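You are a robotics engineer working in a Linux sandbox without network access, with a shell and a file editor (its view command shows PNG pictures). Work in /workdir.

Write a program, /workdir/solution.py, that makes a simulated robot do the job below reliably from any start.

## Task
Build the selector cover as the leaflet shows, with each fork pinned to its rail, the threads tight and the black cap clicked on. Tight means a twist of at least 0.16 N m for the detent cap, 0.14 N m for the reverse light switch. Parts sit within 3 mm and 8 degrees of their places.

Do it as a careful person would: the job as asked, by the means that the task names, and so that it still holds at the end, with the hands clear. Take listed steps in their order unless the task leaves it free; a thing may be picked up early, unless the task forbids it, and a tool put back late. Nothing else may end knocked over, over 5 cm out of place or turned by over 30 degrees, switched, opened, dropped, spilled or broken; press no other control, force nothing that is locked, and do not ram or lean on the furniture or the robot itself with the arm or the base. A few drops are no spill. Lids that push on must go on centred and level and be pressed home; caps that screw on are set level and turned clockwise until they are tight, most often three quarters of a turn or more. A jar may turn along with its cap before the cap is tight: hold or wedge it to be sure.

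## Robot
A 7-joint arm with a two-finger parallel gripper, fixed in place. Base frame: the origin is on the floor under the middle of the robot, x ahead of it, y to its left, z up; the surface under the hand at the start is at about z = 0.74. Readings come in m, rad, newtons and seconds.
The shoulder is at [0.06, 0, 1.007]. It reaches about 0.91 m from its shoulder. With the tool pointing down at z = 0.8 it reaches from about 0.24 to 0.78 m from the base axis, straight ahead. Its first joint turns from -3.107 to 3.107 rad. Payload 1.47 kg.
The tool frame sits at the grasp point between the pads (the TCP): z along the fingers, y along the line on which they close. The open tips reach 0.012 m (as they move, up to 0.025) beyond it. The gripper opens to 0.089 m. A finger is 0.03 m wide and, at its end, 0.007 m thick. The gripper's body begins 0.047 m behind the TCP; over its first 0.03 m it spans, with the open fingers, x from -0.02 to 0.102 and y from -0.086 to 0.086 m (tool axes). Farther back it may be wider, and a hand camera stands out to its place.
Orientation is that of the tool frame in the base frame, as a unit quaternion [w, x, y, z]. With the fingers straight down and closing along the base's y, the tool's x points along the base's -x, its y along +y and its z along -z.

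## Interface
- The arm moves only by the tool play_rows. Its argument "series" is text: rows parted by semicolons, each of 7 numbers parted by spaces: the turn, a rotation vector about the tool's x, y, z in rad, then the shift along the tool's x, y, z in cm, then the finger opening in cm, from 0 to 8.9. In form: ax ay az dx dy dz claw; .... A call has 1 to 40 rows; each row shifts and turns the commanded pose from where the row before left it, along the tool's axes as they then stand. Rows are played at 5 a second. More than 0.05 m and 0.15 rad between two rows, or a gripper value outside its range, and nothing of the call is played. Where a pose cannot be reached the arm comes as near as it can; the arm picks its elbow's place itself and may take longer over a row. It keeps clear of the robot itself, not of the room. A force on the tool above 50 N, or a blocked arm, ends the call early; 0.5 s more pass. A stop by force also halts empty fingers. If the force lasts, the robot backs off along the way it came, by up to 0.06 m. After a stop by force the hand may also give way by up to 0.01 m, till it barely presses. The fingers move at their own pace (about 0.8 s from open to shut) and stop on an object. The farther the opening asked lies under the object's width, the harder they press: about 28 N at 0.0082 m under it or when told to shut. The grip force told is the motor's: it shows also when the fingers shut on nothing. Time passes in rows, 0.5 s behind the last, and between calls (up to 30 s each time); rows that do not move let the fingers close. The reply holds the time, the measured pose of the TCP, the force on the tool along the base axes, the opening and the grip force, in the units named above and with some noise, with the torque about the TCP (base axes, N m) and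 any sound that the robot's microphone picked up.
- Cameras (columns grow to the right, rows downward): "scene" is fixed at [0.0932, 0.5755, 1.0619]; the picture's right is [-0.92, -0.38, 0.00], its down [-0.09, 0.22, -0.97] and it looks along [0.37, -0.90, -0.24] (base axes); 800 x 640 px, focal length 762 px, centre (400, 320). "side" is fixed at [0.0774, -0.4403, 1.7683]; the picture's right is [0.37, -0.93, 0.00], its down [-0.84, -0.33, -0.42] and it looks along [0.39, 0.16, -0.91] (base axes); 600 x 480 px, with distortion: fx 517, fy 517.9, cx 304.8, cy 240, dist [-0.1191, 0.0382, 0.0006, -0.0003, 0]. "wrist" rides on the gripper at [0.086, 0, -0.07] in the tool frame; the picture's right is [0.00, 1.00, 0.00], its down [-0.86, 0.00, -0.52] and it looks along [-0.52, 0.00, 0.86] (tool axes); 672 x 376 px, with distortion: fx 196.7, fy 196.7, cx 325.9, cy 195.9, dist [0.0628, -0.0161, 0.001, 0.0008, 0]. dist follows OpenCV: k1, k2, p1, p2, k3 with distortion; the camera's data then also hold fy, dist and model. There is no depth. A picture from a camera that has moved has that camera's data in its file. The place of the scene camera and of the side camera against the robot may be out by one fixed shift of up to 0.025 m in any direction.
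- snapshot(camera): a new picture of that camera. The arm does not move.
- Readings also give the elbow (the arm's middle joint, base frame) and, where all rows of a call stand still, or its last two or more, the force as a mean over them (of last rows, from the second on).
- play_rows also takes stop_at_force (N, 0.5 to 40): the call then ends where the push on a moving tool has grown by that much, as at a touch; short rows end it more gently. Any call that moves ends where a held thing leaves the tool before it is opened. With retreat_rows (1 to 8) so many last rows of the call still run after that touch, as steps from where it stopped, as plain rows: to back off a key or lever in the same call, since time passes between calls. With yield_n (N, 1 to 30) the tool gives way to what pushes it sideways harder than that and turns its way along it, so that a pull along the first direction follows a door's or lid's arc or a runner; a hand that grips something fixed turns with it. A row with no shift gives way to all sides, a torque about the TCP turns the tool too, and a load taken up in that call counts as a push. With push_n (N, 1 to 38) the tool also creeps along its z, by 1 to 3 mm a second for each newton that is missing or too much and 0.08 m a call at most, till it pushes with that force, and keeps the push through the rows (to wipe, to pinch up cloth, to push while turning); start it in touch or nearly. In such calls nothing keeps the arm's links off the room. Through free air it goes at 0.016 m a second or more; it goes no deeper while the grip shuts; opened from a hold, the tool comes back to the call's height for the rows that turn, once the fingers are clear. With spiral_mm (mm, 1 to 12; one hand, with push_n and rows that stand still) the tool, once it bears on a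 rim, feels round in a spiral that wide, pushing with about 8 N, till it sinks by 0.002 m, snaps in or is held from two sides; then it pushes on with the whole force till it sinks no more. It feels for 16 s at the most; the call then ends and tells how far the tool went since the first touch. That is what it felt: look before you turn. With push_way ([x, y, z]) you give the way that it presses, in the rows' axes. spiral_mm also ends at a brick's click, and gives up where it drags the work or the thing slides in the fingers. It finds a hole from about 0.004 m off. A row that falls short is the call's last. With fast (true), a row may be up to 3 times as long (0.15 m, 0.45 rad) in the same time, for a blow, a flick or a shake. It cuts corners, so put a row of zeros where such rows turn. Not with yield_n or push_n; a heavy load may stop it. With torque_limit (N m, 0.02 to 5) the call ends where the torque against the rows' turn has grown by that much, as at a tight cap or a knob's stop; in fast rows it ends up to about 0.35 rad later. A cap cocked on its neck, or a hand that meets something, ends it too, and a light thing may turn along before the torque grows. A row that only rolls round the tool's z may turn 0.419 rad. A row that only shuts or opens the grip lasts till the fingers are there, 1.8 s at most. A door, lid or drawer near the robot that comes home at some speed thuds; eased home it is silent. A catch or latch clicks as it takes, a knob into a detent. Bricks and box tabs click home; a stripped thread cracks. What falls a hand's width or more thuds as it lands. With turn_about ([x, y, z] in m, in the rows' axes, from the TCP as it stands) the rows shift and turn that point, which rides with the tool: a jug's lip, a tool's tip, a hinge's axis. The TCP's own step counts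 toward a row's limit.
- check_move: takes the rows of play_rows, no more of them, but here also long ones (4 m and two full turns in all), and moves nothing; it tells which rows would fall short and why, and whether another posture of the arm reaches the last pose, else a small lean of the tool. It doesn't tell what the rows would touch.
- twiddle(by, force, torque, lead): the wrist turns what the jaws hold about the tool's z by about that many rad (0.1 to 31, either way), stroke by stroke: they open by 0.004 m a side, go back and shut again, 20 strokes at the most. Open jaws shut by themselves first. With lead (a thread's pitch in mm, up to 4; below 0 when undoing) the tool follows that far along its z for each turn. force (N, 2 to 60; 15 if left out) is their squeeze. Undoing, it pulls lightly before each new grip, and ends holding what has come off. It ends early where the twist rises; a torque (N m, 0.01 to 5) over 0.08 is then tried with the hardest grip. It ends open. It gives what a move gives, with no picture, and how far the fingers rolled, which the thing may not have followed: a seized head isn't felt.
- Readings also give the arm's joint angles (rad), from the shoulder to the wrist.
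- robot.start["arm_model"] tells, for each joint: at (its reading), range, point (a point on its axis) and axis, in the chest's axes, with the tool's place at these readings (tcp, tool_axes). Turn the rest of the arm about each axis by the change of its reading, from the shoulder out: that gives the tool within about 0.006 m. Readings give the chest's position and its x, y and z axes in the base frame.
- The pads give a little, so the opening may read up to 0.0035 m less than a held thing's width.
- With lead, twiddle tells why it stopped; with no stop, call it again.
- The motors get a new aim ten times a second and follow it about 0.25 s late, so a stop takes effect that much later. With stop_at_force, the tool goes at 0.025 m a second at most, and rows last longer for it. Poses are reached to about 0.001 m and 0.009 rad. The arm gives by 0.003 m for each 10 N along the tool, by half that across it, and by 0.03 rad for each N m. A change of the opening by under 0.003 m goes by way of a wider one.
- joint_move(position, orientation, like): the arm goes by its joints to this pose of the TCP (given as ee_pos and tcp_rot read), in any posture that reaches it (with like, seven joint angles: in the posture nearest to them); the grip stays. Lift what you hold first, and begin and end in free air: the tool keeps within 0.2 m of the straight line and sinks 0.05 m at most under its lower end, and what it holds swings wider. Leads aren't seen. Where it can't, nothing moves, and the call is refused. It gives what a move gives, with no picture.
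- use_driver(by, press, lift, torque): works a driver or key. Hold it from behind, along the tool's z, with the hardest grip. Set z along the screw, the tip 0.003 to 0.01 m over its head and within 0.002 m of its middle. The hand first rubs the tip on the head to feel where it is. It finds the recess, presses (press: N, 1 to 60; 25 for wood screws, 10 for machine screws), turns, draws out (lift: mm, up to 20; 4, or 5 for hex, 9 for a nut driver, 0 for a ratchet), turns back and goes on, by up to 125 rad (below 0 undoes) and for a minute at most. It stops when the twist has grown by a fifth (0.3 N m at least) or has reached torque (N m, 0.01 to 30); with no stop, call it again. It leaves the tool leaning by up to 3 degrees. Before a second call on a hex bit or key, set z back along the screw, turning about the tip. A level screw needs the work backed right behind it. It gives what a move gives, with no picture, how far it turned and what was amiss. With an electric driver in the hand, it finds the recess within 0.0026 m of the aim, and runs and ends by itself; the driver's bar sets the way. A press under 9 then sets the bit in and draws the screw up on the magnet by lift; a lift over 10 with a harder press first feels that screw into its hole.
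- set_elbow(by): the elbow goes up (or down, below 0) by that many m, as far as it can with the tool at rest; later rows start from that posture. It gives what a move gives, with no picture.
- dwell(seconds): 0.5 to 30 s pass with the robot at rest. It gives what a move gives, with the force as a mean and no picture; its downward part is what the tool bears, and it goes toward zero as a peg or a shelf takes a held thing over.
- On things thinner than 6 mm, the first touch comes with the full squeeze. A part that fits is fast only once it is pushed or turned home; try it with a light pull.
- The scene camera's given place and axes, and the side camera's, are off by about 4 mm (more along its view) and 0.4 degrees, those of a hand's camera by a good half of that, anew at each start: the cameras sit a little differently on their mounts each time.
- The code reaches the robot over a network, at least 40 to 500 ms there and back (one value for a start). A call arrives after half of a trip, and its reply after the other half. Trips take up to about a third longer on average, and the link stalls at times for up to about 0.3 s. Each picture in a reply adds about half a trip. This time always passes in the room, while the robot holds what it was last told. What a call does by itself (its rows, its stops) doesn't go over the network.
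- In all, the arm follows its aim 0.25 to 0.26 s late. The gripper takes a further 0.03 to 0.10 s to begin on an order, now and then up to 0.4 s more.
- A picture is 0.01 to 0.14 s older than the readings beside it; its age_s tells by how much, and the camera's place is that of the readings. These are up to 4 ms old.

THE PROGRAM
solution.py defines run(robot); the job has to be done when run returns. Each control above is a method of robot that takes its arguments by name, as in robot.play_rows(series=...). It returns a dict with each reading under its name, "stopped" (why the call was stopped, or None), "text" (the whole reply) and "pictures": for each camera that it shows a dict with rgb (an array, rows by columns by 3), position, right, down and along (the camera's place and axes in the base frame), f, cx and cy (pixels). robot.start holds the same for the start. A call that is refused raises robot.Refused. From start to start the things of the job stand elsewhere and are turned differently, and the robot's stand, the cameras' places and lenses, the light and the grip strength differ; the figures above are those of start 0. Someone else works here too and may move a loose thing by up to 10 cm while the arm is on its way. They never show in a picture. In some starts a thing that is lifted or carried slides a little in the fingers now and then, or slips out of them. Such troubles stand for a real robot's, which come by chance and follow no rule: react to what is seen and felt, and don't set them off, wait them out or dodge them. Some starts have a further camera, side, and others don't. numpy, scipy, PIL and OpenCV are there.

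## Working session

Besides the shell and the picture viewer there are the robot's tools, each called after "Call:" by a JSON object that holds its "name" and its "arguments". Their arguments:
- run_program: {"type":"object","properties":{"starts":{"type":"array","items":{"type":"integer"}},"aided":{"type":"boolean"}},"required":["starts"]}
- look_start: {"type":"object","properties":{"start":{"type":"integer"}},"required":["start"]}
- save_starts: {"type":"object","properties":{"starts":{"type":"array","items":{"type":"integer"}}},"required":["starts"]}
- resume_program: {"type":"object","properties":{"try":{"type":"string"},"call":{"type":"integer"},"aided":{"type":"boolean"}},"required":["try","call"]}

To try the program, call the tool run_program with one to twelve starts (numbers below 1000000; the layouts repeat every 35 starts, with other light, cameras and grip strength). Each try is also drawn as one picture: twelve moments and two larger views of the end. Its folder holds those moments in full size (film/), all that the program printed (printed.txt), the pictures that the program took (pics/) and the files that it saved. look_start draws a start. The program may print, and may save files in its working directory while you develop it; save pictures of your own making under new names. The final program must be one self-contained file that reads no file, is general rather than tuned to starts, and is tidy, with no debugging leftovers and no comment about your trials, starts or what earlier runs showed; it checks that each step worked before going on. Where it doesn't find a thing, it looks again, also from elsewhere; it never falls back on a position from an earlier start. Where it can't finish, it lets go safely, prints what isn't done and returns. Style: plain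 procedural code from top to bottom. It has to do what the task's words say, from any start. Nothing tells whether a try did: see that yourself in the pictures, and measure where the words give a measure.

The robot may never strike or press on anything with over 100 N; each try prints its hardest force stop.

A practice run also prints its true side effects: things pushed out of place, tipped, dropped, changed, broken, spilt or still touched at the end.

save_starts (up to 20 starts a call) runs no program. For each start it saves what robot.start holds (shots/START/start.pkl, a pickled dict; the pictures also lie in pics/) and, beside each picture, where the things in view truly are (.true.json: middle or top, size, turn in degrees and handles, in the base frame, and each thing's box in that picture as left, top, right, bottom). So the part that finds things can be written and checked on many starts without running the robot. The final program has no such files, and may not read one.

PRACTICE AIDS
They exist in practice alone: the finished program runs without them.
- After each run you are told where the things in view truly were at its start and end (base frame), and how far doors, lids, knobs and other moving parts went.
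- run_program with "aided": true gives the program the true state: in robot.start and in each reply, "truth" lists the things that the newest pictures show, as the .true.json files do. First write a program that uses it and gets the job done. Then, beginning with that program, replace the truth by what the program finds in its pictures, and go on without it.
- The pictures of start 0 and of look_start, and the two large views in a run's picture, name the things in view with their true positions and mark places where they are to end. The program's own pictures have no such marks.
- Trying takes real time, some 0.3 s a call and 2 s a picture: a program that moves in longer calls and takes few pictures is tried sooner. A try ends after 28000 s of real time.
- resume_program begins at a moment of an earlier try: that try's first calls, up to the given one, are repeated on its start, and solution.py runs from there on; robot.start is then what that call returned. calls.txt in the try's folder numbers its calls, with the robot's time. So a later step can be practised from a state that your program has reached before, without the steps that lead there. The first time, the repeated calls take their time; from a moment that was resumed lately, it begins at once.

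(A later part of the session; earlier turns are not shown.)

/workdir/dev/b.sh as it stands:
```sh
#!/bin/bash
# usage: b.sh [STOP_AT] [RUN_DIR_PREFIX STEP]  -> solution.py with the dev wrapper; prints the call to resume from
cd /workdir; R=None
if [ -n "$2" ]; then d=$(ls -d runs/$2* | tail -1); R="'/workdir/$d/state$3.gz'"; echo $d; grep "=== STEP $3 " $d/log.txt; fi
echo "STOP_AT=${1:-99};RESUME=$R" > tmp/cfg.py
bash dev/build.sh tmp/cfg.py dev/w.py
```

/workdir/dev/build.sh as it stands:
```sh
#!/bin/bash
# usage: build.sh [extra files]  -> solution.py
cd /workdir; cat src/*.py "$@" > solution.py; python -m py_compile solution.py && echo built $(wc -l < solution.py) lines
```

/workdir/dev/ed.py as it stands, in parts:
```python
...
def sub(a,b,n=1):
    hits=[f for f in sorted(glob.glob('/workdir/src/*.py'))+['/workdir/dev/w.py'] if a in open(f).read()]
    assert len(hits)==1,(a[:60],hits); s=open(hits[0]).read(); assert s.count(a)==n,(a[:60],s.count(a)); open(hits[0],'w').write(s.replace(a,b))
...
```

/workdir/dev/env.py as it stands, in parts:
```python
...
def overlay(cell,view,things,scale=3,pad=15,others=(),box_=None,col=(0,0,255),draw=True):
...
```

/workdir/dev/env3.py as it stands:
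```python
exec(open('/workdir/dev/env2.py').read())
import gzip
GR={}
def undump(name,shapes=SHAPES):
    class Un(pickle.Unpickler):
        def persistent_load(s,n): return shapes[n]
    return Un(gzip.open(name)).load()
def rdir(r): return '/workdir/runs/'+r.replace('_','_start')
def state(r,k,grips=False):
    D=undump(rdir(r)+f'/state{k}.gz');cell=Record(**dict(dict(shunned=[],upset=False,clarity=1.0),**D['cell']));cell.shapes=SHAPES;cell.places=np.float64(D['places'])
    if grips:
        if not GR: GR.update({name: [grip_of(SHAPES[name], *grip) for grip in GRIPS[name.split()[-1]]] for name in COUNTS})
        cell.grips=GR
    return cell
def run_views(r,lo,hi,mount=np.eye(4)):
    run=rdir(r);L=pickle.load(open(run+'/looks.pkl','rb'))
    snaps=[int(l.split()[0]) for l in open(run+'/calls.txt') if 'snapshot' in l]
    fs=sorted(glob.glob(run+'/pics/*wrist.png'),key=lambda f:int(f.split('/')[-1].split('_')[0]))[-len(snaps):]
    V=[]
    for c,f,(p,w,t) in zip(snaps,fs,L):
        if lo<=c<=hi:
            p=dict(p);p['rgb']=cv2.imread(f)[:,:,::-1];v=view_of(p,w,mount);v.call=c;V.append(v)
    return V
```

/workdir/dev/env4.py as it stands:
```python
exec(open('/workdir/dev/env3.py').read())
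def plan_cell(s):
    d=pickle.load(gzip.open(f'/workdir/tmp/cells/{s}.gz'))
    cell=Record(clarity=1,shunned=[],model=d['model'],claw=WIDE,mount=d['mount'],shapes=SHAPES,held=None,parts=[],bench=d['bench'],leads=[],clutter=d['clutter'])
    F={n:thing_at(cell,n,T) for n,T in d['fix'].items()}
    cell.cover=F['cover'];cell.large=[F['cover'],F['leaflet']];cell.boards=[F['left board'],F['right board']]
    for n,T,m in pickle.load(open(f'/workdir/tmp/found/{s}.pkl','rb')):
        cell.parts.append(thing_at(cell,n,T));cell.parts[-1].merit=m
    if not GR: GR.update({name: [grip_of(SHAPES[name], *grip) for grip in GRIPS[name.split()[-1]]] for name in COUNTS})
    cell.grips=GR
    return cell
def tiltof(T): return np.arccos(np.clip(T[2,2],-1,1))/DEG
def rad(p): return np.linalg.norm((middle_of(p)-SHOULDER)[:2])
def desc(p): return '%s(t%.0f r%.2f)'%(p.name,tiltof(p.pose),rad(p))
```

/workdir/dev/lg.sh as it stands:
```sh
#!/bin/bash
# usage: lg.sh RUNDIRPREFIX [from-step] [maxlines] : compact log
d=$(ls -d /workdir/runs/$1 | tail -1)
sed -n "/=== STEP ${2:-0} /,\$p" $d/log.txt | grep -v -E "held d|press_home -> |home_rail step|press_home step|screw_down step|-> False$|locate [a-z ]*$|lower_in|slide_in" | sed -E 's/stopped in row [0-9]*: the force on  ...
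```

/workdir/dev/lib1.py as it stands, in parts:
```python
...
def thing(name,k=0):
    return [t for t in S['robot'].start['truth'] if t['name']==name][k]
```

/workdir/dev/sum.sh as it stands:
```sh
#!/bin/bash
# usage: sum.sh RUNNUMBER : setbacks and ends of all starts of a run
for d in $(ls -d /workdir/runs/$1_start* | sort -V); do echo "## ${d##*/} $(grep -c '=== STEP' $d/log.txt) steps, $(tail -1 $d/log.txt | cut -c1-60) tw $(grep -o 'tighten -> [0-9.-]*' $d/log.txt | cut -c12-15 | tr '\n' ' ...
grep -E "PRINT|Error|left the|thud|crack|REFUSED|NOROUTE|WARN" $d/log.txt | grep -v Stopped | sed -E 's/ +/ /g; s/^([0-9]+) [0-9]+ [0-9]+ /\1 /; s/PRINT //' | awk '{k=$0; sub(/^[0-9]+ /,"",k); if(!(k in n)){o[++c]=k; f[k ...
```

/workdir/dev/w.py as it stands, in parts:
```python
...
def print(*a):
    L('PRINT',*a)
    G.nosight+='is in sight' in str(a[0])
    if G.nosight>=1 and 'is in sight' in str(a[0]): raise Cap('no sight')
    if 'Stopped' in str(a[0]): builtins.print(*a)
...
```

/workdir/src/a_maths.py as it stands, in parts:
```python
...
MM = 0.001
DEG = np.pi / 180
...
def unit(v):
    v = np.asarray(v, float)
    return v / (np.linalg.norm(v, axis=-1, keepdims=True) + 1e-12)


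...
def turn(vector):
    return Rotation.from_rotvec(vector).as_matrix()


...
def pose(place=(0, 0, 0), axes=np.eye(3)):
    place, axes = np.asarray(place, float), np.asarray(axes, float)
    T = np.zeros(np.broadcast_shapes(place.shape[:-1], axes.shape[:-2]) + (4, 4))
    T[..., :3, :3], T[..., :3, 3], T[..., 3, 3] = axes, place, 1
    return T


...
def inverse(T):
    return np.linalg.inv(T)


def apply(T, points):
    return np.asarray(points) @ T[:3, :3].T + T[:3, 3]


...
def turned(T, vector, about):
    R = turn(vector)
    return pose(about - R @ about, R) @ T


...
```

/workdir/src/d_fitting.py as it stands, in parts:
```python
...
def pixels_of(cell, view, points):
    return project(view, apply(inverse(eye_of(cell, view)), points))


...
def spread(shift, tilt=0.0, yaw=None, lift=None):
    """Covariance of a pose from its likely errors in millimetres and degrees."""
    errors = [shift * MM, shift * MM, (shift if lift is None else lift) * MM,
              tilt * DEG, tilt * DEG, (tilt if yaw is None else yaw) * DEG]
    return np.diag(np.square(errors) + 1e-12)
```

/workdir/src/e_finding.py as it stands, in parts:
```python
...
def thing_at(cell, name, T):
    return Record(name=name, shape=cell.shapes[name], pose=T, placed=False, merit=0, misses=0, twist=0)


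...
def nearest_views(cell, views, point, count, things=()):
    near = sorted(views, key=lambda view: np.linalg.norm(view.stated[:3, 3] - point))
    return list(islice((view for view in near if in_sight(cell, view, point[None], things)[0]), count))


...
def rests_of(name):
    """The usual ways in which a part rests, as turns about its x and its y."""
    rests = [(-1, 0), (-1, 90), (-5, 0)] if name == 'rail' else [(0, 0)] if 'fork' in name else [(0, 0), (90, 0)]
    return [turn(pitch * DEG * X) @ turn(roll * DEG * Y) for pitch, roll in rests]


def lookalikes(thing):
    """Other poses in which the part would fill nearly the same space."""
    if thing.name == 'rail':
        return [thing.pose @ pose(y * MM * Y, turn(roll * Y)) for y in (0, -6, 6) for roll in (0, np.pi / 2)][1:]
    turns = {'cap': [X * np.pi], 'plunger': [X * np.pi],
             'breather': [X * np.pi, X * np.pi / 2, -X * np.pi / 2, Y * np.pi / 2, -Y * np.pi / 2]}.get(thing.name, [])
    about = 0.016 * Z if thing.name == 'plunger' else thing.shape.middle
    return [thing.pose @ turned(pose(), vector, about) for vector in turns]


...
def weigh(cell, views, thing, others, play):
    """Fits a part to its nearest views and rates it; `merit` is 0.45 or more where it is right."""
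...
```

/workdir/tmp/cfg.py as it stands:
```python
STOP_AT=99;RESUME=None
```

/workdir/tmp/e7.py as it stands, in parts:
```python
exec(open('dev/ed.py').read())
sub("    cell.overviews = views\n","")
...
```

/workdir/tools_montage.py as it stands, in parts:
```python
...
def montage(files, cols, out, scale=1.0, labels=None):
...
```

View /workdir/tmp/a.png

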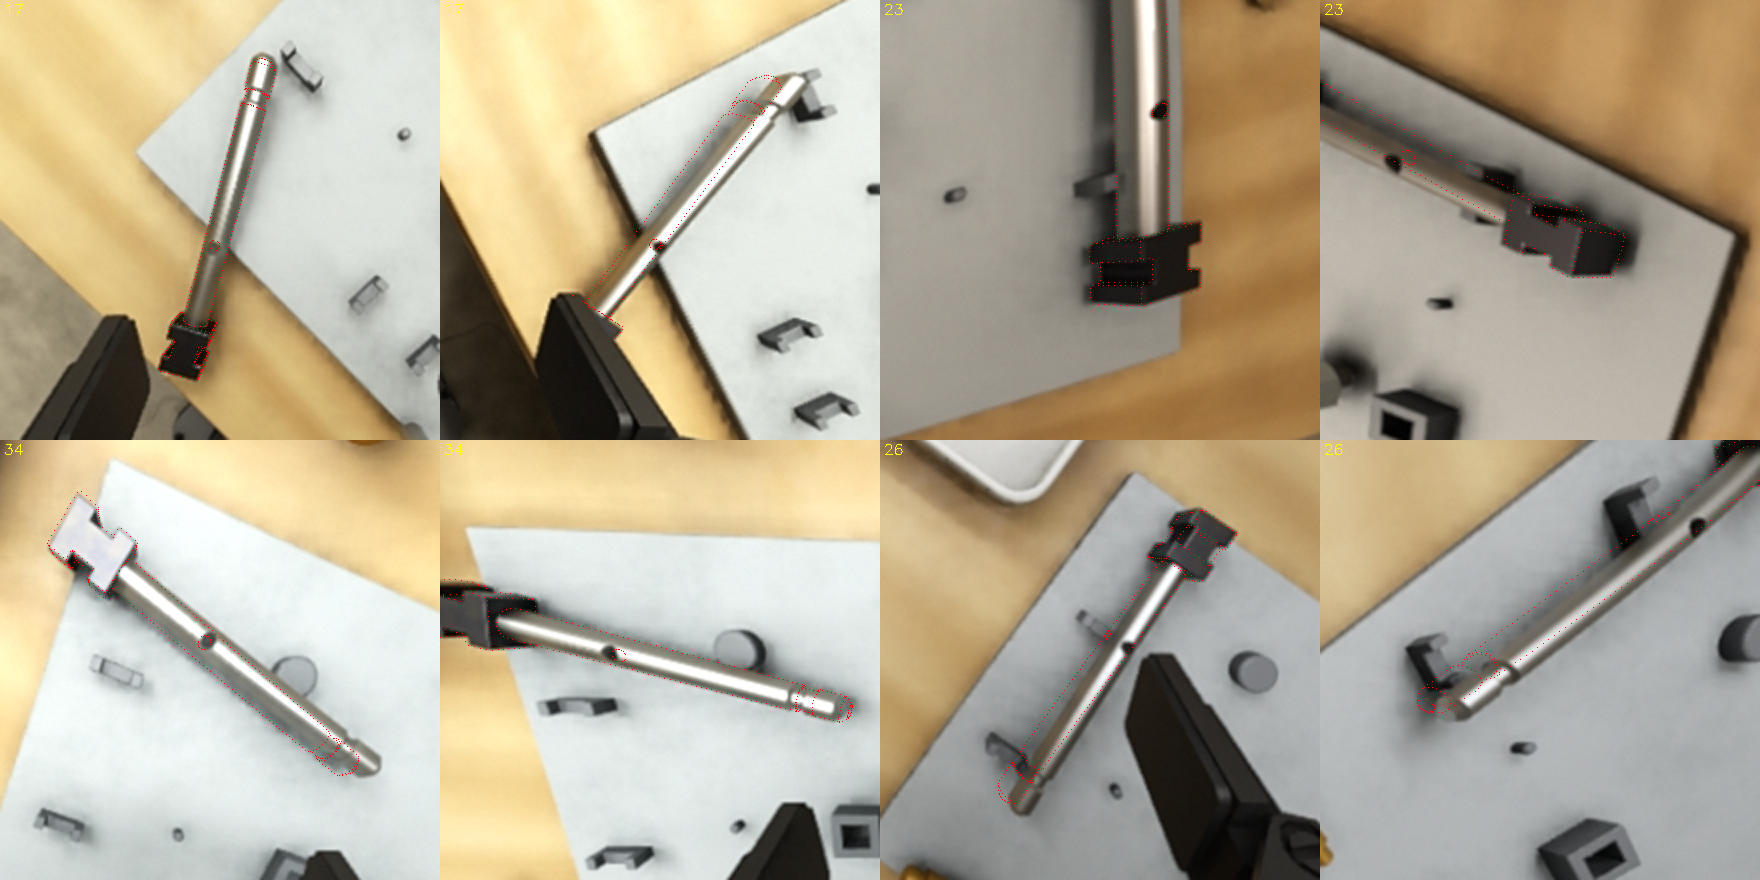

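```bash
cd /workdir && cat > tmp/e.py <<'EOF'
exec(open('dev/ed.py').read())
sub("""        return [thing.pose @ pose(y * MM * Y, turn(roll * Y)) for y in (0, -6, 6) for roll in (0, np.pi / 2)][1:]
""","""        hinge, head = unit(np.cross(thing.pose[:3, 1], Z)), apply(thing.pose, -0.012 * Y)
        return [turned(thing.pose, pitch * DEG * hinge, head) @ pose(0 * Y, turn(roll * Y)) for pitch in (0, 4, 8) for roll in (0, np.pi / 2)][1:]
""")
sub("rests = [(-1, 0), (-1, 90), (-5, 0)] if","rests = [(-1, 0), (-1, 90), (-5, 0), (5, 0)] if")
EOF
python tmp/e.py; (python dev/t5.py 17 23 9 > tmp/p1.txt & python dev/t5.py 26 34 3 > tmp/p2.txt; wait); cat tmp/p1.txt tmp/p2.txt
```

```text
17 25 t 21.0 left 28 low [] 
23 30 t 31.4 left 35 low [] 
9 25 t 25.9 left 28 low [('plunger', 0.45)] 
26 27 t 27.3 left 30 low [] 
34 26 t 32.9 left 25 low [('switch', 0.49), ('spring', 0.44), ('plunger', 0.46)] 
3 23 t 25.0 left 15 low [('switch', 0.47)] 
```

```bash
cd /workdir && bash dev/b.sh
```

```text
built 2200 lines
```

Call:
{"name": "run_program", "arguments": {"starts": [52,53,54,55,56,57,59,60,61,62], "aided": true}}

```text
start 52: the program ran to its end; ended at 1647 s after 997 calls; force stops 0; side effects: none; picture: runs/030_start52/film.png
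truly, at the start (base frame, m): selector cover middle [0.325, 0.434, 0.771], turned 63.0 degrees; big shift fork middle [0.25, 0.641, 0.781], turned 89.0 degrees; selector rail middle [0.015, 0.595, 0.757], turned -16.0 degrees; fork pin middle [0.152, 0.384, 0.757], turned -18.0 degrees; detent plunger middle [0.11, 0.491, 0.769], turned -85.0 degrees; detent spring middle [-0.023, 0.718, 0.748], turned 58.0 degrees; small shift fork middle [0.591, 0.365, 0.773], turned -83.0 degrees; selector rail middle [0.51, 0.114, 0.756], turned -17.0 degrees; fork pin middle [0.677, 0.311, 0.757], turned 78.0 degrees; detent plunger middle [0.622, 0.165, 0.769], turned 95.0 degrees; detent spring middle [0.659, 0.15, 0.748], turned 3.0 degrees; interlock plunger middle [0.136, 0.705, 0.757], turned 128.0 degrees; detent cap middle [0.226, 0.743, 0.754], turned 136.0 degrees; detent cap middle [0.563, 0.253, 0.769], turned 73.0 degrees; reverse light switch middle [0.404, 0.272, 0.77], turned 22.0 degrees; breather cap middle [0.645, 0.338, 0.747], turned 129.0 degrees
truly, at the end (base frame, m): selector cover middle [0.325, 0.434, 0.771], turned 63.0 degrees; big shift fork middle [0.319, 0.399, 0.799], turned 63.0 degrees; selector rail middle [0.318, 0.4, 0.78], turned 63.0 degrees; fork pin middle [0.328, 0.395, 0.787], turned -70.0 degrees; detent plunger middle [0.296, 0.488, 0.803], turned 119.0 degrees; detent spring middle [0.296, 0.487, 0.82], turned 78.0 degrees; small shift fork middle [0.35, 0.459, 0.796], turned 62.0 degrees; selector rail middle [0.349, 0.46, 0.78], turned 63.0 degrees; fork pin middle [0.359, 0.454, 0.787], turned 36.0 degrees; detent plunger middle [0.265, 0.427, 0.803], turned 113.0 degrees; detent spring middle [0.265, 0.427, 0.82],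 turned -31.0 degrees; interlock plunger middle [0.373, 0.411, 0.78], turned 63.0 degrees; detent cap middle [0.296, 0.487, 0.813], turned -172.0 degrees; detent cap middle [0.265, 0.427, 0.813], turned 102.0 degrees; reverse light switch middle [0.318, 0.337, 0.78], turned -116.0 degrees; breather cap middle [0.399, 0.497, 0.774], turned 6.0 degrees

start 53: the program ran to its end; ended at 1424 s after 914 calls; force stops 0; side effects: none; picture: runs/030_start53/film.png
truly, at the start (base frame, m): selector cover middle [0.566, 0.28, 0.771], turned -108.0 degrees; big shift fork middle [0.531, 0.457, 0.781], turned 16.0 degrees; selector rail middle [0.394, 0.312, 0.748], turned -27.0 degrees; fork pin middle [0.281, 0.439, 0.757], turned -91.0 degrees; detent plunger middle [0.433, 0.706, 0.759], turned -130.0 degrees; detent spring middle [0.456, 0.601, 0.758], turned -5.0 degrees; small shift fork middle [0.598, -0.019, 0.768], turned -140.0 degrees; selector rail middle [0.395, -0.098, 0.756], turned 15.0 degrees; fork pin middle [0.299, -0.006, 0.757], turned 9.0 degrees; detent plunger middle [0.313, 0.191, 0.759], turned 20.0 degrees; detent spring middle [0.31, 0.113, 0.748], turned -120.0 degrees; interlock plunger middle [0.264, 0.289, 0.747], turned -68.0 degrees; detent cap middle [0.415, 0.492, 0.769], turned 52.0 degrees; detent cap middle [0.464, -0.036, 0.769], turned 167.0 degrees; reverse light switch middle [0.276, 0.069, 0.76], turned 24.0 degrees; breather cap middle [0.42, 0.148, 0.747], turned -164.0 degrees
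truly, at the end (base frame, m): selector cover middle [0.566, 0.28, 0.771], turned -108.0 degrees; big shift fork middle [0.567, 0.316, 0.799], turned -109.0 degrees; selector rail middle [0.547, 0.25, 0.78], turned -108.0 degrees; fork pin middle [0.536, 0.255, 0.787], turned -154.0 degrees; detent plunger middle [0.624, 0.297, 0.803], turned 125.0 degrees; small shift fork middle [0.545, 0.251, 0.796], turned -108.0 degrees; selector rail middle [0.568, 0.316, 0.78], turned -108.0 degrees; fork pin middle [0.558, 0.319, 0.787], turned 12.0 degrees; detent plunger middle [0.604, 0.233, 0.803], turned 156.0 degrees; interlock plunger middle [0.516, 0.296, 0.78], turned -108.0 degrees; detent cap middle [0.604, 0.233, 0.813], turned 137.0 degrees; detent cap middle [0.624, 0.297, 0.813], turned 11.0 degrees; reverse light switch middle [0.558, 0.377, 0.78], turned 71.0 degrees; breather cap middle [0.503, 0.206, 0.774], turned 127.0 degrees; second grey parts board middle [0.438, -0.005, 0.753], turned -90.0 degrees; selector leaflet middle [0.804, 0.208, 0.873], turned -94.0 degrees

start 54: the program ran to its end; ended at 1906 s after 1009 calls; force stops 0; side effects: none; picture: runs/030_start54/film.png
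truly, at the start (base frame, m): selector cover middle [0.605, 0.283, 0.771], turned -47.0 degrees; big shift fork middle [0.408, 0.57, 0.771], turned 121.0 degrees; selector rail middle [0.176, 0.424, 0.754], turned 31.0 degrees; fork pin middle [0.503, 0.05, 0.757], turned -149.0 degrees; detent plunger middle [0.343, 0.475, 0.769], turned -30.0 degrees; detent spring middle [0.407, 0.172, 0.745], turned -118.0 degrees; small shift fork middle [0.528, 0.169, 0.768], turned -45.0 degrees; selector rail middle [0.788, 0.195, 0.754], turned -42.0 degrees; fork pin middle [0.772, 0.058, 0.756], turned 43.0 degrees; detent plunger middle [0.72, -0.096, 0.769], turned -57.0 degrees; detent spring middle [0.778, -0.071, 0.758], turned 37.0 degrees; interlock plunger middle [0.432, 0.341, 0.757], turned -62.0 degrees; detent cap middle [0.368, 0.185, 0.754], turned -151.0 degrees; detent cap middle [0.617, -0.075, 0.759], turned 141.0 degrees; reverse light switch middle [0.439, 0.21, 0.76], turned -133.0 degrees; breather cap middle [0.513, 0.118, 0.747], turned -83.0 degrees
truly, at the end (base frame, m): selector cover middle [0.605, 0.283, 0.771], turned -47.0 degrees; big shift fork middle [0.574, 0.3, 0.799], turned -48.0 degrees; selector rail middle [0.575, 0.301, 0.78], turned -47.0 degrees; fork pin middle [0.567, 0.294, 0.787], turned -31.0 degrees; detent plunger middle [0.619, 0.341, 0.803], turned -4.0 degrees; small shift fork middle [0.62, 0.25, 0.796], turned -47.0 degrees; selector rail middle [0.621, 0.251, 0.78], turned -47.0 degrees; fork pin middle [0.613, 0.243, 0.787], turned 143.0 degrees; detent plunger middle [0.665, 0.292, 0.803], turned 165.0 degrees; detent spring middle [0.619, 0.341, 0.82], turned -141.0 degrees; interlock plunger middle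 [0.566, 0.247, 0.78], turned 133.0 degrees; detent cap middle [0.619, 0.341, 0.813], turned 86.0 degrees; detent cap middle [0.665, 0.291, 0.813], turned -138.0 degrees; reverse light switch middle [0.516, 0.323, 0.78], turned -22.0 degrees; breather cap middle [0.638, 0.191, 0.775], turned -45.0 degrees; second grey parts board middle [0.735, 0.039, 0.753], turned -49.0 degrees

start 55: the program ran to its end; ended at 1567 s after 969 calls; force stops 0; side effects: none; picture: runs/030_start55/film.png
truly, at the start (base frame, m): selector cover middle [0.456, 0.439, 0.771], turned -42.0 degrees; big shift fork middle [0.247, 0.364, 0.771], turned -8.0 degrees; selector rail middle [0.033, 0.623, 0.754], turned 53.0 degrees; fork pin middle [0.161, 0.629, 0.756], turned -102.0 degrees; detent plunger middle [0.187, 0.507, 0.769], turned -132.0 degrees; detent spring middle [0.231, 0.677, 0.758], turned 119.0 degrees; small shift fork middle [0.565, 0.312, 0.778], turned -39.0 degrees; selector rail middle [0.638, 0.213, 0.758], turned -128.0 degrees; fork pin middle [0.418, 0.315, 0.757], turned 140.0 degrees; detent plunger middle [0.556, 0.026, 0.759], turned 30.0 degrees; detent spring middle [0.583, 0.077, 0.758], turned -35.0 degrees; interlock plunger middle [0.125, 0.422, 0.747], turned 68.0 degrees; detent cap middle [0.276, 0.636, 0.769], turned -78.0 degrees; detent cap middle [0.333, 0.218, 0.759], turned -151.0 degrees; reverse light switch middle [0.415, 0.231, 0.76], turned -2.0 degrees; breather cap middle [0.698, 0.02, 0.747], turned 78.0 degrees
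truly, at the end (base frame, m): selector cover middle [0.456, 0.439, 0.771], turned -42.0 degrees; big shift fork middle [0.423, 0.453, 0.799], turned -43.0 degrees; selector rail middle [0.475, 0.409, 0.78], turned -42.0 degrees; fork pin middle [0.467, 0.4, 0.787], turned 95.0 degrees; detent plunger middle [0.464, 0.498, 0.803], turned -13.0 degrees; small shift fork middle [0.474, 0.408, 0.796], turned -42.0 degrees; selector rail middle [0.424, 0.454, 0.78], turned -42.0 degrees; fork pin middle [0.417, 0.446, 0.787], turned -101.0 degrees; interlock plunger middle [0.42, 0.399, 0.78], turned 138.0 degrees; detent cap middle [0.464, 0.499, 0.813], turned 154.0 degrees; detent cap middle [0.514, 0.453, 0.813], turned -171.0 degrees; reverse light switch middle [0.363, 0.471, 0.78], turned -82.0 degrees; breather cap middle [0.497, 0.35, 0.774], turned 148.0 degrees; second grey parts board middle [0.598, 0.179, 0.753], turned -44.0 degrees; selector leaflet middle [0.636, 0.675, 0.873], turned -35.0 degrees; first grey parts board middle [0.208, 0.554, 0.753], turned -45.0 degrees

start 56: the program ran to its end; ended at 1460 s after 921 calls; force stops 0; side effects: none; picture: runs/030_start56/film.png
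truly, at the start (base frame, m): selector cover middle [0.346, 0.524, 0.771], turned 42.0 degrees; big shift fork middle [0.134, 0.58, 0.781], turned -25.0 degrees; selector rail middle [0.187, 0.799, 0.748], turned -143.0 degrees; fork pin middle [0.061, 0.533, 0.756], turned -148.0 degrees; detent plunger middle [0.117, 0.663, 0.769], turned 40.0 degrees; detent spring middle [0.166, 0.636, 0.758], turned -2.0 degrees; small shift fork middle [0.265, 0.33, 0.768], turned -114.0 degrees; selector rail middle [0.478, 0.133, 0.754], turned -145.0 degrees; fork pin middle [0.518, 0.16, 0.757], turned 74.0 degrees; detent plunger middle [0.209, 0.444, 0.759], turned -112.0 degrees; detent spring middle [0.517, 0.511, 0.748], turned -11.0 degrees; interlock plunger middle [0.078, 0.707, 0.757], turned -56.0 degrees; detent cap middle [0.246, 0.617, 0.759], turned 76.0 degrees; detent cap middle [0.457, 0.387, 0.769], turned -174.0 degrees; reverse light switch middle [0.152, 0.388, 0.76], turned -35.0 degrees; breather cap middle [0.598, 0.341, 0.747], turned -156.0 degrees
truly, at the end (base frame, m): selector cover middle [0.346, 0.524, 0.771], turned 42.0 degrees; big shift fork middle [0.328, 0.494, 0.799], turned 42.0 degrees; selector rail middle [0.327, 0.494, 0.78], turned 42.0 degrees; fork pin middle [0.386, 0.532, 0.787], turned -60.0 degrees; detent plunger middle [0.287, 0.538, 0.803], turned -59.0 degrees; small shift fork middle [0.379, 0.539, 0.796], turned 42.0 degrees; selector rail middle [0.378, 0.54, 0.78], turned 42.0 degrees; fork pin middle [0.335, 0.486, 0.787], turned 143.0 degrees; interlock plunger middle [0.382, 0.485, 0.78], turned -138.0 degrees; detent cap middle [0.287, 0.539, 0.813], turned 60.0 degrees; detent cap middle [0.338, 0.584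, 0.813], turned 8.0 degrees; reverse light switch middle [0.305, 0.436, 0.78], turned -20.0 degrees; breather cap middle [0.438, 0.557, 0.774], turned 85.0 degrees; selector leaflet middle [0.531, 0.778, 0.873], turned -48.0 degrees; first grey parts board middle [0.066, 0.678, 0.753], turned -40.0 degrees; second grey parts board middle [0.455, 0.306, 0.753], turned -45.0 degrees

start 57: the program ran to its end; ended at 1504 s after 1007 calls; force stops 0; side effects: none; picture: runs/030_start57/film.png
truly, at the start (base frame, m): selector cover middle [0.465, -0.129, 0.771], turned 50.0 degrees; big shift fork middle [0.592, 0.073, 0.771], turned 119.0 degrees; selector rail middle [0.331, 0.159, 0.757], turned -93.0 degrees; fork pin middle [0.331, 0.072, 0.756], turned -102.0 degrees; detent plunger middle [0.366, 0.038, 0.769], turned -90.0 degrees; detent spring middle [0.275, -0.052, 0.748], turned 112.0 degrees; small shift fork middle [0.594, -0.435, 0.768], turned 78.0 degrees; selector rail middle [0.481, -0.434, 0.762], turned 106.0 degrees; fork pin middle [0.328, -0.438, 0.756], turned 15.0 degrees; detent plunger middle [0.301, -0.224, 0.759], turned -78.0 degrees; detent spring middle [0.627, -0.263, 0.748], turned -67.0 degrees; interlock plunger middle [0.395, 0.312, 0.747], turned -61.0 degrees; detent cap middle [0.44, 0.148, 0.769], turned -94.0 degrees; detent cap middle [0.593, -0.356, 0.754], turned -99.0 degrees; reverse light switch middle [0.291, -0.477, 0.76], turned -142.0 degrees; breather cap middle [0.33, -0.392, 0.757], turned 102.0 degrees
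truly, at the end (base frame, m): selector cover middle [0.465, -0.129, 0.771], turned 50.0 degrees; big shift fork middle [0.451, -0.162, 0.799], turned 49.0 degrees; selector rail middle [0.451, -0.161, 0.78], turned 49.0 degrees; fork pin middle [0.459, -0.169, 0.787], turned -138.0 degrees; detent plunger middle [0.405, -0.123, 0.803], turned -83.0 degrees; small shift fork middle [0.496, -0.111, 0.796], turned 50.0 degrees; selector rail middle [0.495, -0.11, 0.78], turned 50.0 degrees; fork pin middle [0.503, -0.117, 0.787], turned 92.0 degrees; detent plunger middle [0.449, -0.071, 0.803], turned 98.0 degrees; detent spring middle [0.405, -0.123, 0.82], turned -82.0 degrees; interlock plunger middle [0.506, -0.164, 0.78], turned 50.0 degrees; detent cap middle [0.405, -0.123, 0.813], turned -111.0 degrees; detent cap middle [0.449, -0.071, 0.813], turned 51.0 degrees; reverse light switch middle [0.436, -0.223, 0.78], turned -123.0 degrees; breather cap middle [0.553, -0.086, 0.774], turned -93.0 degrees; second grey parts board middle [0.438, -0.405, 0.753], turned -90.0 degrees

start 59: the program ran to its end; ended at 1344 s after 709 calls; force stops 0; side effects: none; picture: runs/030_start59/film.png
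truly, at the start (base frame, m): selector cover middle [0.424, -0.219, 0.771], turned -1.0 degrees; big shift fork middle [0.309, -0.065, 0.771], turned 30.0 degrees; selector rail middle [0.531, 0.076, 0.758], turned -60.0 degrees; fork pin middle [0.377, 0.154, 0.757], turned 32.0 degrees; detent plunger middle [0.277, -0.161, 0.759], turned 22.0 degrees; detent spring middle [0.281, -0.008, 0.748], turned 58.0 degrees; small shift fork middle [0.611, -0.235, 0.768], turned -167.0 degrees; selector rail middle [0.426, -0.555, 0.758], turned 81.0 degrees; fork pin middle [0.594, -0.549, 0.747], turned 179.0 degrees; detent plunger middle [0.615, -0.439, 0.759], turned 144.0 degrees; detent spring middle [0.321, -0.61, 0.758], turned -86.0 degrees; interlock plunger middle [0.372, 0.071, 0.757], turned 2.0 degrees; detent cap middle [0.315, 0.022, 0.754], turned -93.0 degrees; detent cap middle [0.452, -0.653, 0.759], turned 93.0 degrees; reverse light switch middle [0.538, -0.336, 0.76], turned 166.0 degrees; breather cap middle [0.398, -0.361, 0.747], turned 133.0 degrees
truly, at the end (base frame, m): selector cover middle [0.424, -0.219, 0.771], turned -1.0 degrees; big shift fork middle [0.39, -0.23, 0.799], turned -1.0 degrees; selector rail middle [0.458, -0.229, 0.78], turned -1.0 degrees; fork pin middle [0.39, -0.24, 0.787], turned 43.0 degrees; detent plunger middle [0.277, -0.161, 0.759], turned 22.0 degrees; detent spring middle [0.281, -0.008, 0.748], turned 58.0 degrees; small shift fork middle [0.458, -0.23, 0.796], turned -1.0 degrees; selector rail middle [0.39, -0.228, 0.78], turned -1.0 degrees; fork pin middle [0.457, -0.24, 0.787], turned 67.0 degrees; detent plunger middle [0.391, -0.168, 0.803], turned 35.0 degrees; detent spring middle [0.321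, -0.61, 0.758], turned -86.0 degrees; interlock plunger middle [0.423, -0.273, 0.78], turned 179.0 degrees; detent cap middle [0.315, 0.022, 0.754], turned -93.0 degrees; detent cap middle [0.452, -0.653, 0.759], turned 93.0 degrees; reverse light switch middle [0.538, -0.336, 0.76], turned 166.0 degrees; breather cap middle [0.398, -0.361, 0.747], turned 133.0 degrees
CAP no sight

start 60: the program ran to its end; ended at 747 s after 429 calls; force stops 0; side effects: none; picture: runs/030_start60/film.png
truly, at the start (base frame, m): selector cover middle [0.591, 0.347, 0.771], turned -136.0 degrees; big shift fork middle [0.497, 0.171, 0.771], turned 31.0 degrees; selector rail middle [0.249, 0.568, 0.754], turned 70.0 degrees; fork pin middle [0.429, 0.576, 0.757], turned 106.0 degrees; detent plunger middle [0.46, 0.42, 0.769], turned -76.0 degrees; detent spring middle [0.403, 0.455, 0.758], turned -91.0 degrees; small shift fork middle [0.68, 0.254, 0.768], turned 119.0 degrees; selector rail middle [0.812, -0.028, 0.754], turned -95.0 degrees; fork pin middle [0.707, -0.058, 0.757], turned -129.0 degrees; detent plunger middle [0.617, 0.204, 0.759], turned -2.0 degrees; detent spring middle [0.879, 0.144, 0.748], turned 76.0 degrees; interlock plunger middle [0.337, 0.354, 0.757], turned 72.0 degrees; detent cap middle [0.376, 0.636, 0.759], turned -91.0 degrees; detent cap middle [0.761, 0.274, 0.759], turned -15.0 degrees; reverse light switch middle [0.672, -0.012, 0.76], turned 123.0 degrees; breather cap middle [0.52, 0.106, 0.747], turned -2.0 degrees
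truly, at the end (base frame, m): selector cover middle [0.591, 0.347, 0.771], turned -136.0 degrees; big shift fork middle [0.608, 0.379, 0.799], turned -135.0 degrees; selector rail middle [0.608, 0.378, 0.78], turned -136.0 degrees; fork pin middle [0.429, 0.576, 0.757], turned 106.0 degrees; detent plunger middle [0.709, 0.101, 0.769], turned -112.0 degrees; detent spring middle [0.403, 0.455, 0.758], turned -91.0 degrees; small shift fork middle [0.559, 0.332, 0.796], turned -136.0 degrees; selector rail middle [0.84, -0.124, 0.748], turned 85.0 degrees; fork pin middle [0.707, -0.058, 0.757], turned -129.0 degrees; detent plunger middle [0.617, 0.204, 0.759], turned -2.0 degrees; detent spring middle [0.879, 0.144, 0.748], turned 76.0 degrees; interlock plunger middle [0.337, 0.354, 0.757], turned 72.0 degrees; detent cap middle [0.376, 0.636, 0.759], turned -91.0 degrees; detent cap middle [0.761, 0.274, 0.759], turned -15.0 degrees; reverse light switch middle [0.672, -0.012, 0.76], turned 123.0 degrees; breather cap middle [0.52, 0.106, 0.747], turned -2.0 degrees
Stopped: the rail could not be fitted. Not done: rail, pin, pin, interlock, plunger, plunger, spring, spring, cap, cap, switch, breather.

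start 61: the program ran to its end; ended at 1623 s after 1129 calls; force stops 0; side effects: none; picture: runs/030_start61/film.png
truly, at the start (base frame, m): selector cover middle [0.541, 0.299, 0.771], turned -135.0 degrees; big shift fork middle [0.409, 0.477, 0.776], turned -71.0 degrees; selector rail middle [0.21, 0.528, 0.764], turned 138.0 degrees; fork pin middle [0.349, 0.349, 0.757], turned -59.0 degrees; detent plunger middle [0.301, 0.278, 0.759], turned -153.0 degrees; detent spring middle [0.363, 0.517, 0.748], turned 57.0 degrees; small shift fork middle [0.449, 0.143, 0.768], turned -138.0 degrees; selector rail middle [0.679, -0.098, 0.754], turned 174.0 degrees; fork pin middle [0.369, 0.247, 0.757], turned 71.0 degrees; detent plunger middle [0.742, -0.021, 0.759], turned -148.0 degrees; detent spring middle [0.773, 0.114, 0.748], turned -158.0 degrees; interlock plunger middle [0.119, 0.423, 0.757], turned 139.0 degrees; detent cap middle [0.498, 0.455, 0.759], turned 131.0 degrees; detent cap middle [0.537, -0.048, 0.759], turned -140.0 degrees; reverse light switch middle [0.61, 0.12, 0.762], turned -1.0 degrees; breather cap middle [0.376, 0.197, 0.747], turned -83.0 degrees
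truly, at the end (base frame, m): selector cover middle [0.541, 0.299, 0.771], turned -135.0 degrees; big shift fork middle [0.557, 0.331, 0.799], turned -135.0 degrees; selector rail middle [0.558, 0.33, 0.78], turned -135.0 degrees; fork pin middle [0.503, 0.29, 0.787], turned -109.0 degrees; detent plunger middle [0.6, 0.289, 0.803], turned -169.0 degrees; small shift fork middle [0.51, 0.283, 0.796], turned -135.0 degrees; selector rail middle [0.51, 0.282, 0.78], turned 46.0 degrees; fork pin middle [0.55, 0.338, 0.787], turned 155.0 degrees; detent plunger middle [0.553, 0.24, 0.803], turned -105.0 degrees; interlock plunger middle [0.503, 0.337, 0.78], turned -135.0 degrees; detent cap middle [0.6, 0.289, 0.813], turned -115.0 degrees; detent cap middle [0.553, 0.24, 0.813], turned -22.0 degrees; reverse light switch middle [0.577, 0.39, 0.78], turned 157.0 degrees; breather cap middle [0.451, 0.262, 0.774], turned 82.0 degrees; first grey parts board middle [0.242, 0.447, 0.753], turned -45.0 degrees; second grey parts board middle [0.631, 0.059, 0.753], turned -45.0 degrees

start 62: the program ran to its end; ended at 1699 s after 1177 calls; force stops 0; side effects: none; picture: runs/030_start62/film.png
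truly, at the start (base frame, m): selector cover middle [0.273, 0.506, 0.771], turned -11.0 degrees; big shift fork middle [0.16, 0.327, 0.771], turned -145.0 degrees; selector rail middle [-0.161, 0.401, 0.748], turned 18.0 degrees; fork pin middle [0.312, 0.376, 0.757], turned 47.0 degrees; detent plunger middle [0.144, 0.272, 0.759], turned 149.0 degrees; detent spring middle [-0.03, 0.565, 0.748], turned 46.0 degrees; small shift fork middle [0.271, 0.302, 0.768], turned 100.0 degrees; selector rail middle [0.55, 0.592, 0.754], turned -169.0 degrees; fork pin middle [0.349, 0.315, 0.757], turned -104.0 degrees; detent plunger middle [0.73, 0.421, 0.759], turned -142.0 degrees; detent spring middle [0.464, 0.297, 0.748], turned 142.0 degrees; interlock plunger middle [-0.098, 0.54, 0.757], turned -116.0 degrees; detent cap middle [0.099, 0.549, 0.769], turned -72.0 degrees; detent cap middle [0.53, 0.289, 0.759], turned -32.0 degrees; reverse light switch middle [0.483, 0.467, 0.77], turned -154.0 degrees; breather cap middle [0.589, 0.45, 0.757], turned 53.0 degrees
truly, at the end (base frame, m): selector cover middle [0.273, 0.506, 0.771], turned -11.0 degrees; big shift fork middle [0.238, 0.501, 0.799], turned -11.0 degrees; selector rail middle [0.305, 0.49, 0.78], turned -11.0 degrees; fork pin middle [0.236, 0.492, 0.787], turned -128.0 degrees; small shift fork middle [0.305, 0.488, 0.796], turned -11.0 degrees; selector rail middle [0.238, 0.503, 0.78], turned -11.0 degrees; fork pin middle [0.303, 0.478, 0.787], turned -138.0 degrees; interlock plunger middle [0.263, 0.453, 0.78], turned -11.0 degrees; detent cap middle [0.249, 0.561, 0.813], turned 36.0 degrees; detent cap middle [0.316, 0.548, 0.813], turned -106.0 degrees; reverse light switch middle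 [0.178, 0.485, 0.78], turned -63.0 degrees; breather cap middle [0.354, 0.452, 0.774], turned -43.0 degrees; second grey parts board middle [0.554, 0.44, 0.753], turned 0.0 degrees; selector leaflet middle [0.306, 0.825, 0.873], turned 11.0 degrees
```

```bash
cd /workdir; bash dev/sum.sh 030
```

```text
## 030_start52 15 steps, 997 1646 117  END mem 299.54 tw 0.22 0.25 0.20 
   24 REFUSED joint_move it found no way there; nothing moved 
## 030_start53 15 steps, 914 1424 149  END mem 312.708 tw 0.23 0.24 0.21 
   584 HEARD ['stopped in row 10: the held thing left the tool; the commanded pose is now the measured one'] 
   584 cap: the cap slipped out of the fingers 
## 030_start54 15 steps, 1009 1906 125  END mem 325.86 tw 0.22 0.26 0.07 0.18 
## 030_start55 15 steps, 969 1567 113  END mem 323.38 tw 0.24 0.22 0.21 
## 030_start56 15 steps, 921 1460 114  END mem 318.836 tw 0.23 0.24 0.21 
   20 REFUSED joint_move it found no way there; nothing moved 
## 030_start57 15 steps, 1007 1504 133  END mem 335.724 tw 0.24 0.26 0.24 
## 030_start59 9 steps, 709 1343 157  END mem 314.004 tw 
   709 plunger: no plunger is in sight 
   709 CAP no sight 
## 030_start60 4 steps, 429 747 104  END mem 314.04 tw 
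   184 rail: there is no way to grip the rail x11
## 030_start61 15 steps, 1129 1623 123  END mem 330.44 tw 0.24 0.23 0.20 
   1004 breather: the breather has swung between the fingers x3
## 030_start62 15 steps, 1177 1699 105  END mem 302.492 tw 0.22 0.24 0.22 
   7 REFUSED joint_move it found no way there; nothing moved x8
   493 interlock: the interlock does not go into its seat 
```

```bash
cd /workdir && bash dev/lg.sh 030_start60 3 70; echo ------; bash dev/lg.sh 030_start59 8 40
```

```text
237 426 69 === STEP 3 rail
237 426 69 clear_corridor [524 368 780.] tilt 0
249 442 76 pick_up
256 458 77 shut_on -> w 11.9 f 22 F [-0.3, -0.6, 1.1]
257 460 77 set_down <plan c0.0 lift 0.0 hold [-0 -0 41.07] r[139.44 -113.83 -0 ]>
267 476 77 STOP force F [-0.1, -0.5, 0.6] left 1.4
267 476 77 feel -> True tool [87.52 258.73 51.7 ] F [0.42 0.29 0.6 ]
278 493 78 locate -> <rail [835 -176 750.] tilt 89 m0.57>
278 493 80 next_move -> <plan cinf lift 0.0 hold [-18 -0 20.07] r[68.58 68.58 -69.73]>
278 493 80 PRINT rail: there is no way to grip the rail
278 493 80 recover
280 498 80 clear_corridor [524 368 780.] tilt 0
298 525 81 locate -> <rail [835 -176 750.] tilt 90 m0.61>
298 525 83 next_move -> <plan cinf lift 0.0 hold [-18 0 20.07] r[68.95 68.95 -69.49]>
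298 525 83 PRINT rail: there is no way to grip the rail
298 525 83 recover
300 530 83 clear_corridor [524 368 780.] tilt 0
312 552 84 locate -> <rail [835 -176 749.] tilt 89 m0.57>
312 552 85 next_move -> <plan cinf lift 0.0 hold [-18 -0 20.07] r[68.86 68.86 -69.55]>
312 552 85 PRINT rail: there is no way to grip the rail
312 552 85 recover
314 556 85 clear_corridor [524 368 780.] tilt 0
330 580 87 locate -> <rail [835 -175 750.] tilt 90 m0.60>
330 580 88 next_move -> <plan cinf lift 0.0 hold [-18 0 20.07] r[69.06 69.06 -69.43]>
330 580 88 PRINT rail: there is no way to grip the rail
330 580 88 recover
332 584 88 clear_corridor [524 368 780.] tilt 0
344 605 89 locate -> <rail [835 -175 750.] tilt 90 m0.60>
344 605 90 next_move -> <plan cinf lift 0.0 hold [-18 -0 20.07] r[68.93 68.93 -69.5 ]>
344 605 90 PRINT rail: there is no way to grip the rail
344 605 90 recover
346 609 90 clear_corridor [524 368 780.] tilt 0
362 633 92 locate -> <rail [835 -176 750.] tilt 89 m0.63>
362 633 93 next_move -> <plan cinf lift 0.0 hold [-18 0 20.07] r[68.89 68.89 -69.53]>
362 633 94 PRINT rail: there is no way to grip the rail
362 633 94 recover
364 638 94 clear_corridor [524 368 780.] tilt 0
376 660 95 locate -> <rail [835 -175 750.] tilt 90 m0.54>
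376 660 96 next_move -> <plan cinf lift 0.0 hold [-18 -0 20.07] r[69.05 69.05 -69.43]>
376 660 96 PRINT rail: there is no way to grip the rail
376 660 96 recover
378 664 96 clear_corridor [524 368 780.] tilt 0
394 689 98 locate -> <rail [835 -176 750.] tilt 90 m0.61>
394 689 99 next_move -> <plan cinf lift 0.0 hold [-18 0 20.07] r[69.17 69.17 -69.35]>
394 689 99 PRINT rail: there is no way to grip the rail
394 689 99 recover
396 693 99 clear_corridor [524 368 780.] tilt 0
410 715 100 locate -> <rail [835 -175 750.] tilt 90 m0.61>
410 715 101 next_move -> <plan cinf lift 0.0 hold [-18 0 20.07] r[69.41 69.41 -69.2 ]>
410 715 102 PRINT rail: there is no way to grip the rail
410 715 102 recover
412 719 102 clear_corridor [524 368 780.] tilt 0
426 741 103 locate -> <rail [835 -175 750.] tilt 90 m0.60>
426 741 104 next_move -> <plan cinf lift 0.0 hold [-18 -0 20.07] r[69.1 69.1 -69.4]>
426 741 104 PRINT rail: there is no way to grip the rail
426 741 104 PRINT Stopped: the rail could not be fitted Not done: rail, pin, pin, interlock, plunger, plunger, spring, spring, cap, cap, swi
426 741 104 recover
429 747 104 END mem 314.04
------
441 858 88 === STEP 8 plunger
474 921 96 survey 0.4000
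534 1012 110 survey -> missing ['plunger'] leads 36 mem 314
584 1119 126 survey 0.8000
646 1209 138 survey -> missing ['spring', 'plunger'] leads 32 mem 314
709 1343 157 PRINT plunger: no plunger is in sight
709 1343 157 PRINT CAP no sight
709 1343 157 END mem 314.004
```

```bash
cd /workdir && head -12 runs/030_start60/log.txt | cut -c1-200; head -8 runs/030_start59/log.txt | cut -c1-200; cat > tmp/q.py <<'EOF'
exec(open('/workdir/dev/env4.py').read())
cell=state('030_59',8);p=np.array([0.277,-0.161,0.759])
print([desc(q) for q in cell.parts if not q.placed])
print([(l.point.round(3),l.shows) for l in cell.leads if np.linalg.norm(l.point-p)<0.06])
V=run_views('030_59',0,709,cell.mount)
near=nearest_views(cell,V,p,12,cell.large)
u=thing_at(cell,'plunger',pose(p-0.019*Z));print(weigh(cell,V,u,cell.large,spread(2,5)),u.pose[:3,3])
ims=[];lab=[]
for v in near:
    px=pixels_of(cell,v,p);x,y=np.clip(px-60,0,[672-120,376-120]).astype(int)
    ims.append(overlay(cell,v,[u],2,box_=(x,y,x+120,y+120),draw=False));lab.append(str(v.call))
montage(ims,6,'/workdir/tmp/a.png',labels=lab)
print('dist to places',np.linalg.norm((cell.places-p)[:,:2],axis=1).min(), apply(inverse(cell.bench),p))
EOF
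python tmp/q.py
```

```text
0 0 1  find_fixtures 0
36 66 20  find_fixtures -> mount [-0.15  0.84  1.47] cover [591.08 347.61 740.  ] r[   0.    -0.  -135.7] clarity 0.90
36 66 20  survey
84 127 51  survey -> missing [] leads 43 mem 314
84 127 51  === STEP 0 big fork
84 127 51  locate big fork
90 164 52  locate -> <big fork [497. 171. 740.] tilt 0 m0.76>
90 164 52  next_move -> <plan c0.5 lift 0.0 hold [15.    0.   32.06] r[127.28 127.28   0.  ]>
90 164 52  pick_up <big fork [497. 171. 740.] tilt 0 m0.76> <plan c0.5 lift 0.0 hold [15.    0.   32.06] r[127.28 127.28   0.  ]>
97 178 52   shut_on -> w 23.9 f 23 F [-0.1, -0.1, 0.1]
98 179 52  lower_in step:big fork <plan c0.5 lift 0.0 hold [15.    0.   32.06] r[127.28 127.28   0.  ]>
102 186 52   held d [ 0.1 -0.  -0.3] sw -0.1 ev 201 alt +2 (2.5,) TRUE [ 0.3 -0.3  0.4] tilt 0 vs 0
0 0 1  find_fixtures 0
32 66 17  find_fixtures -> mount [ 0.56 -1.47  2.2 ] cover [ 424.47 -219.14  740.  ] r[-0.    0.   -1.24] clarity 0.96
32 66 17  survey
82 146 44  survey -> missing ['plunger'] leads 31 mem 314
82 146 44  === STEP 0 big fork
82 146 44  locate big fork
88 184 46  locate -> <big fork [309. -65. 740.] tilt 0 m0.70>
88 184 47  next_move -> <plan c3.2 lift 0.0 hold [15.    0.   37.06] r[127.28 127.28   0.  ]>
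['spring(t0 r0.66)', 'cap(t0 r0.76)', 'cap(t92 r0.26)', 'spring(t0 r0.22)', 'breather(t2 r0.49)', 'switch(t0 r0.58)']
[(array([ 0.305, -0.205,  0.74 ]), {'grey': 0, 'steel': 8, 'black': 0, 'gold': 0, 'red': 0, 'navy': 0, 'green': 0}), (array([ 0.305, -0.181,  0.74 ]), {'grey': 0, 'steel': 8, 'black': 0, 'gold': 0, 'red': 0, 'navy': 0, 'green': 0})]
0.428885068854632 [ 0.2769 -0.1609  0.7387]
dist to places 0.0007071141990358046 [-0.0614 -0.0065  0.019 ]
```

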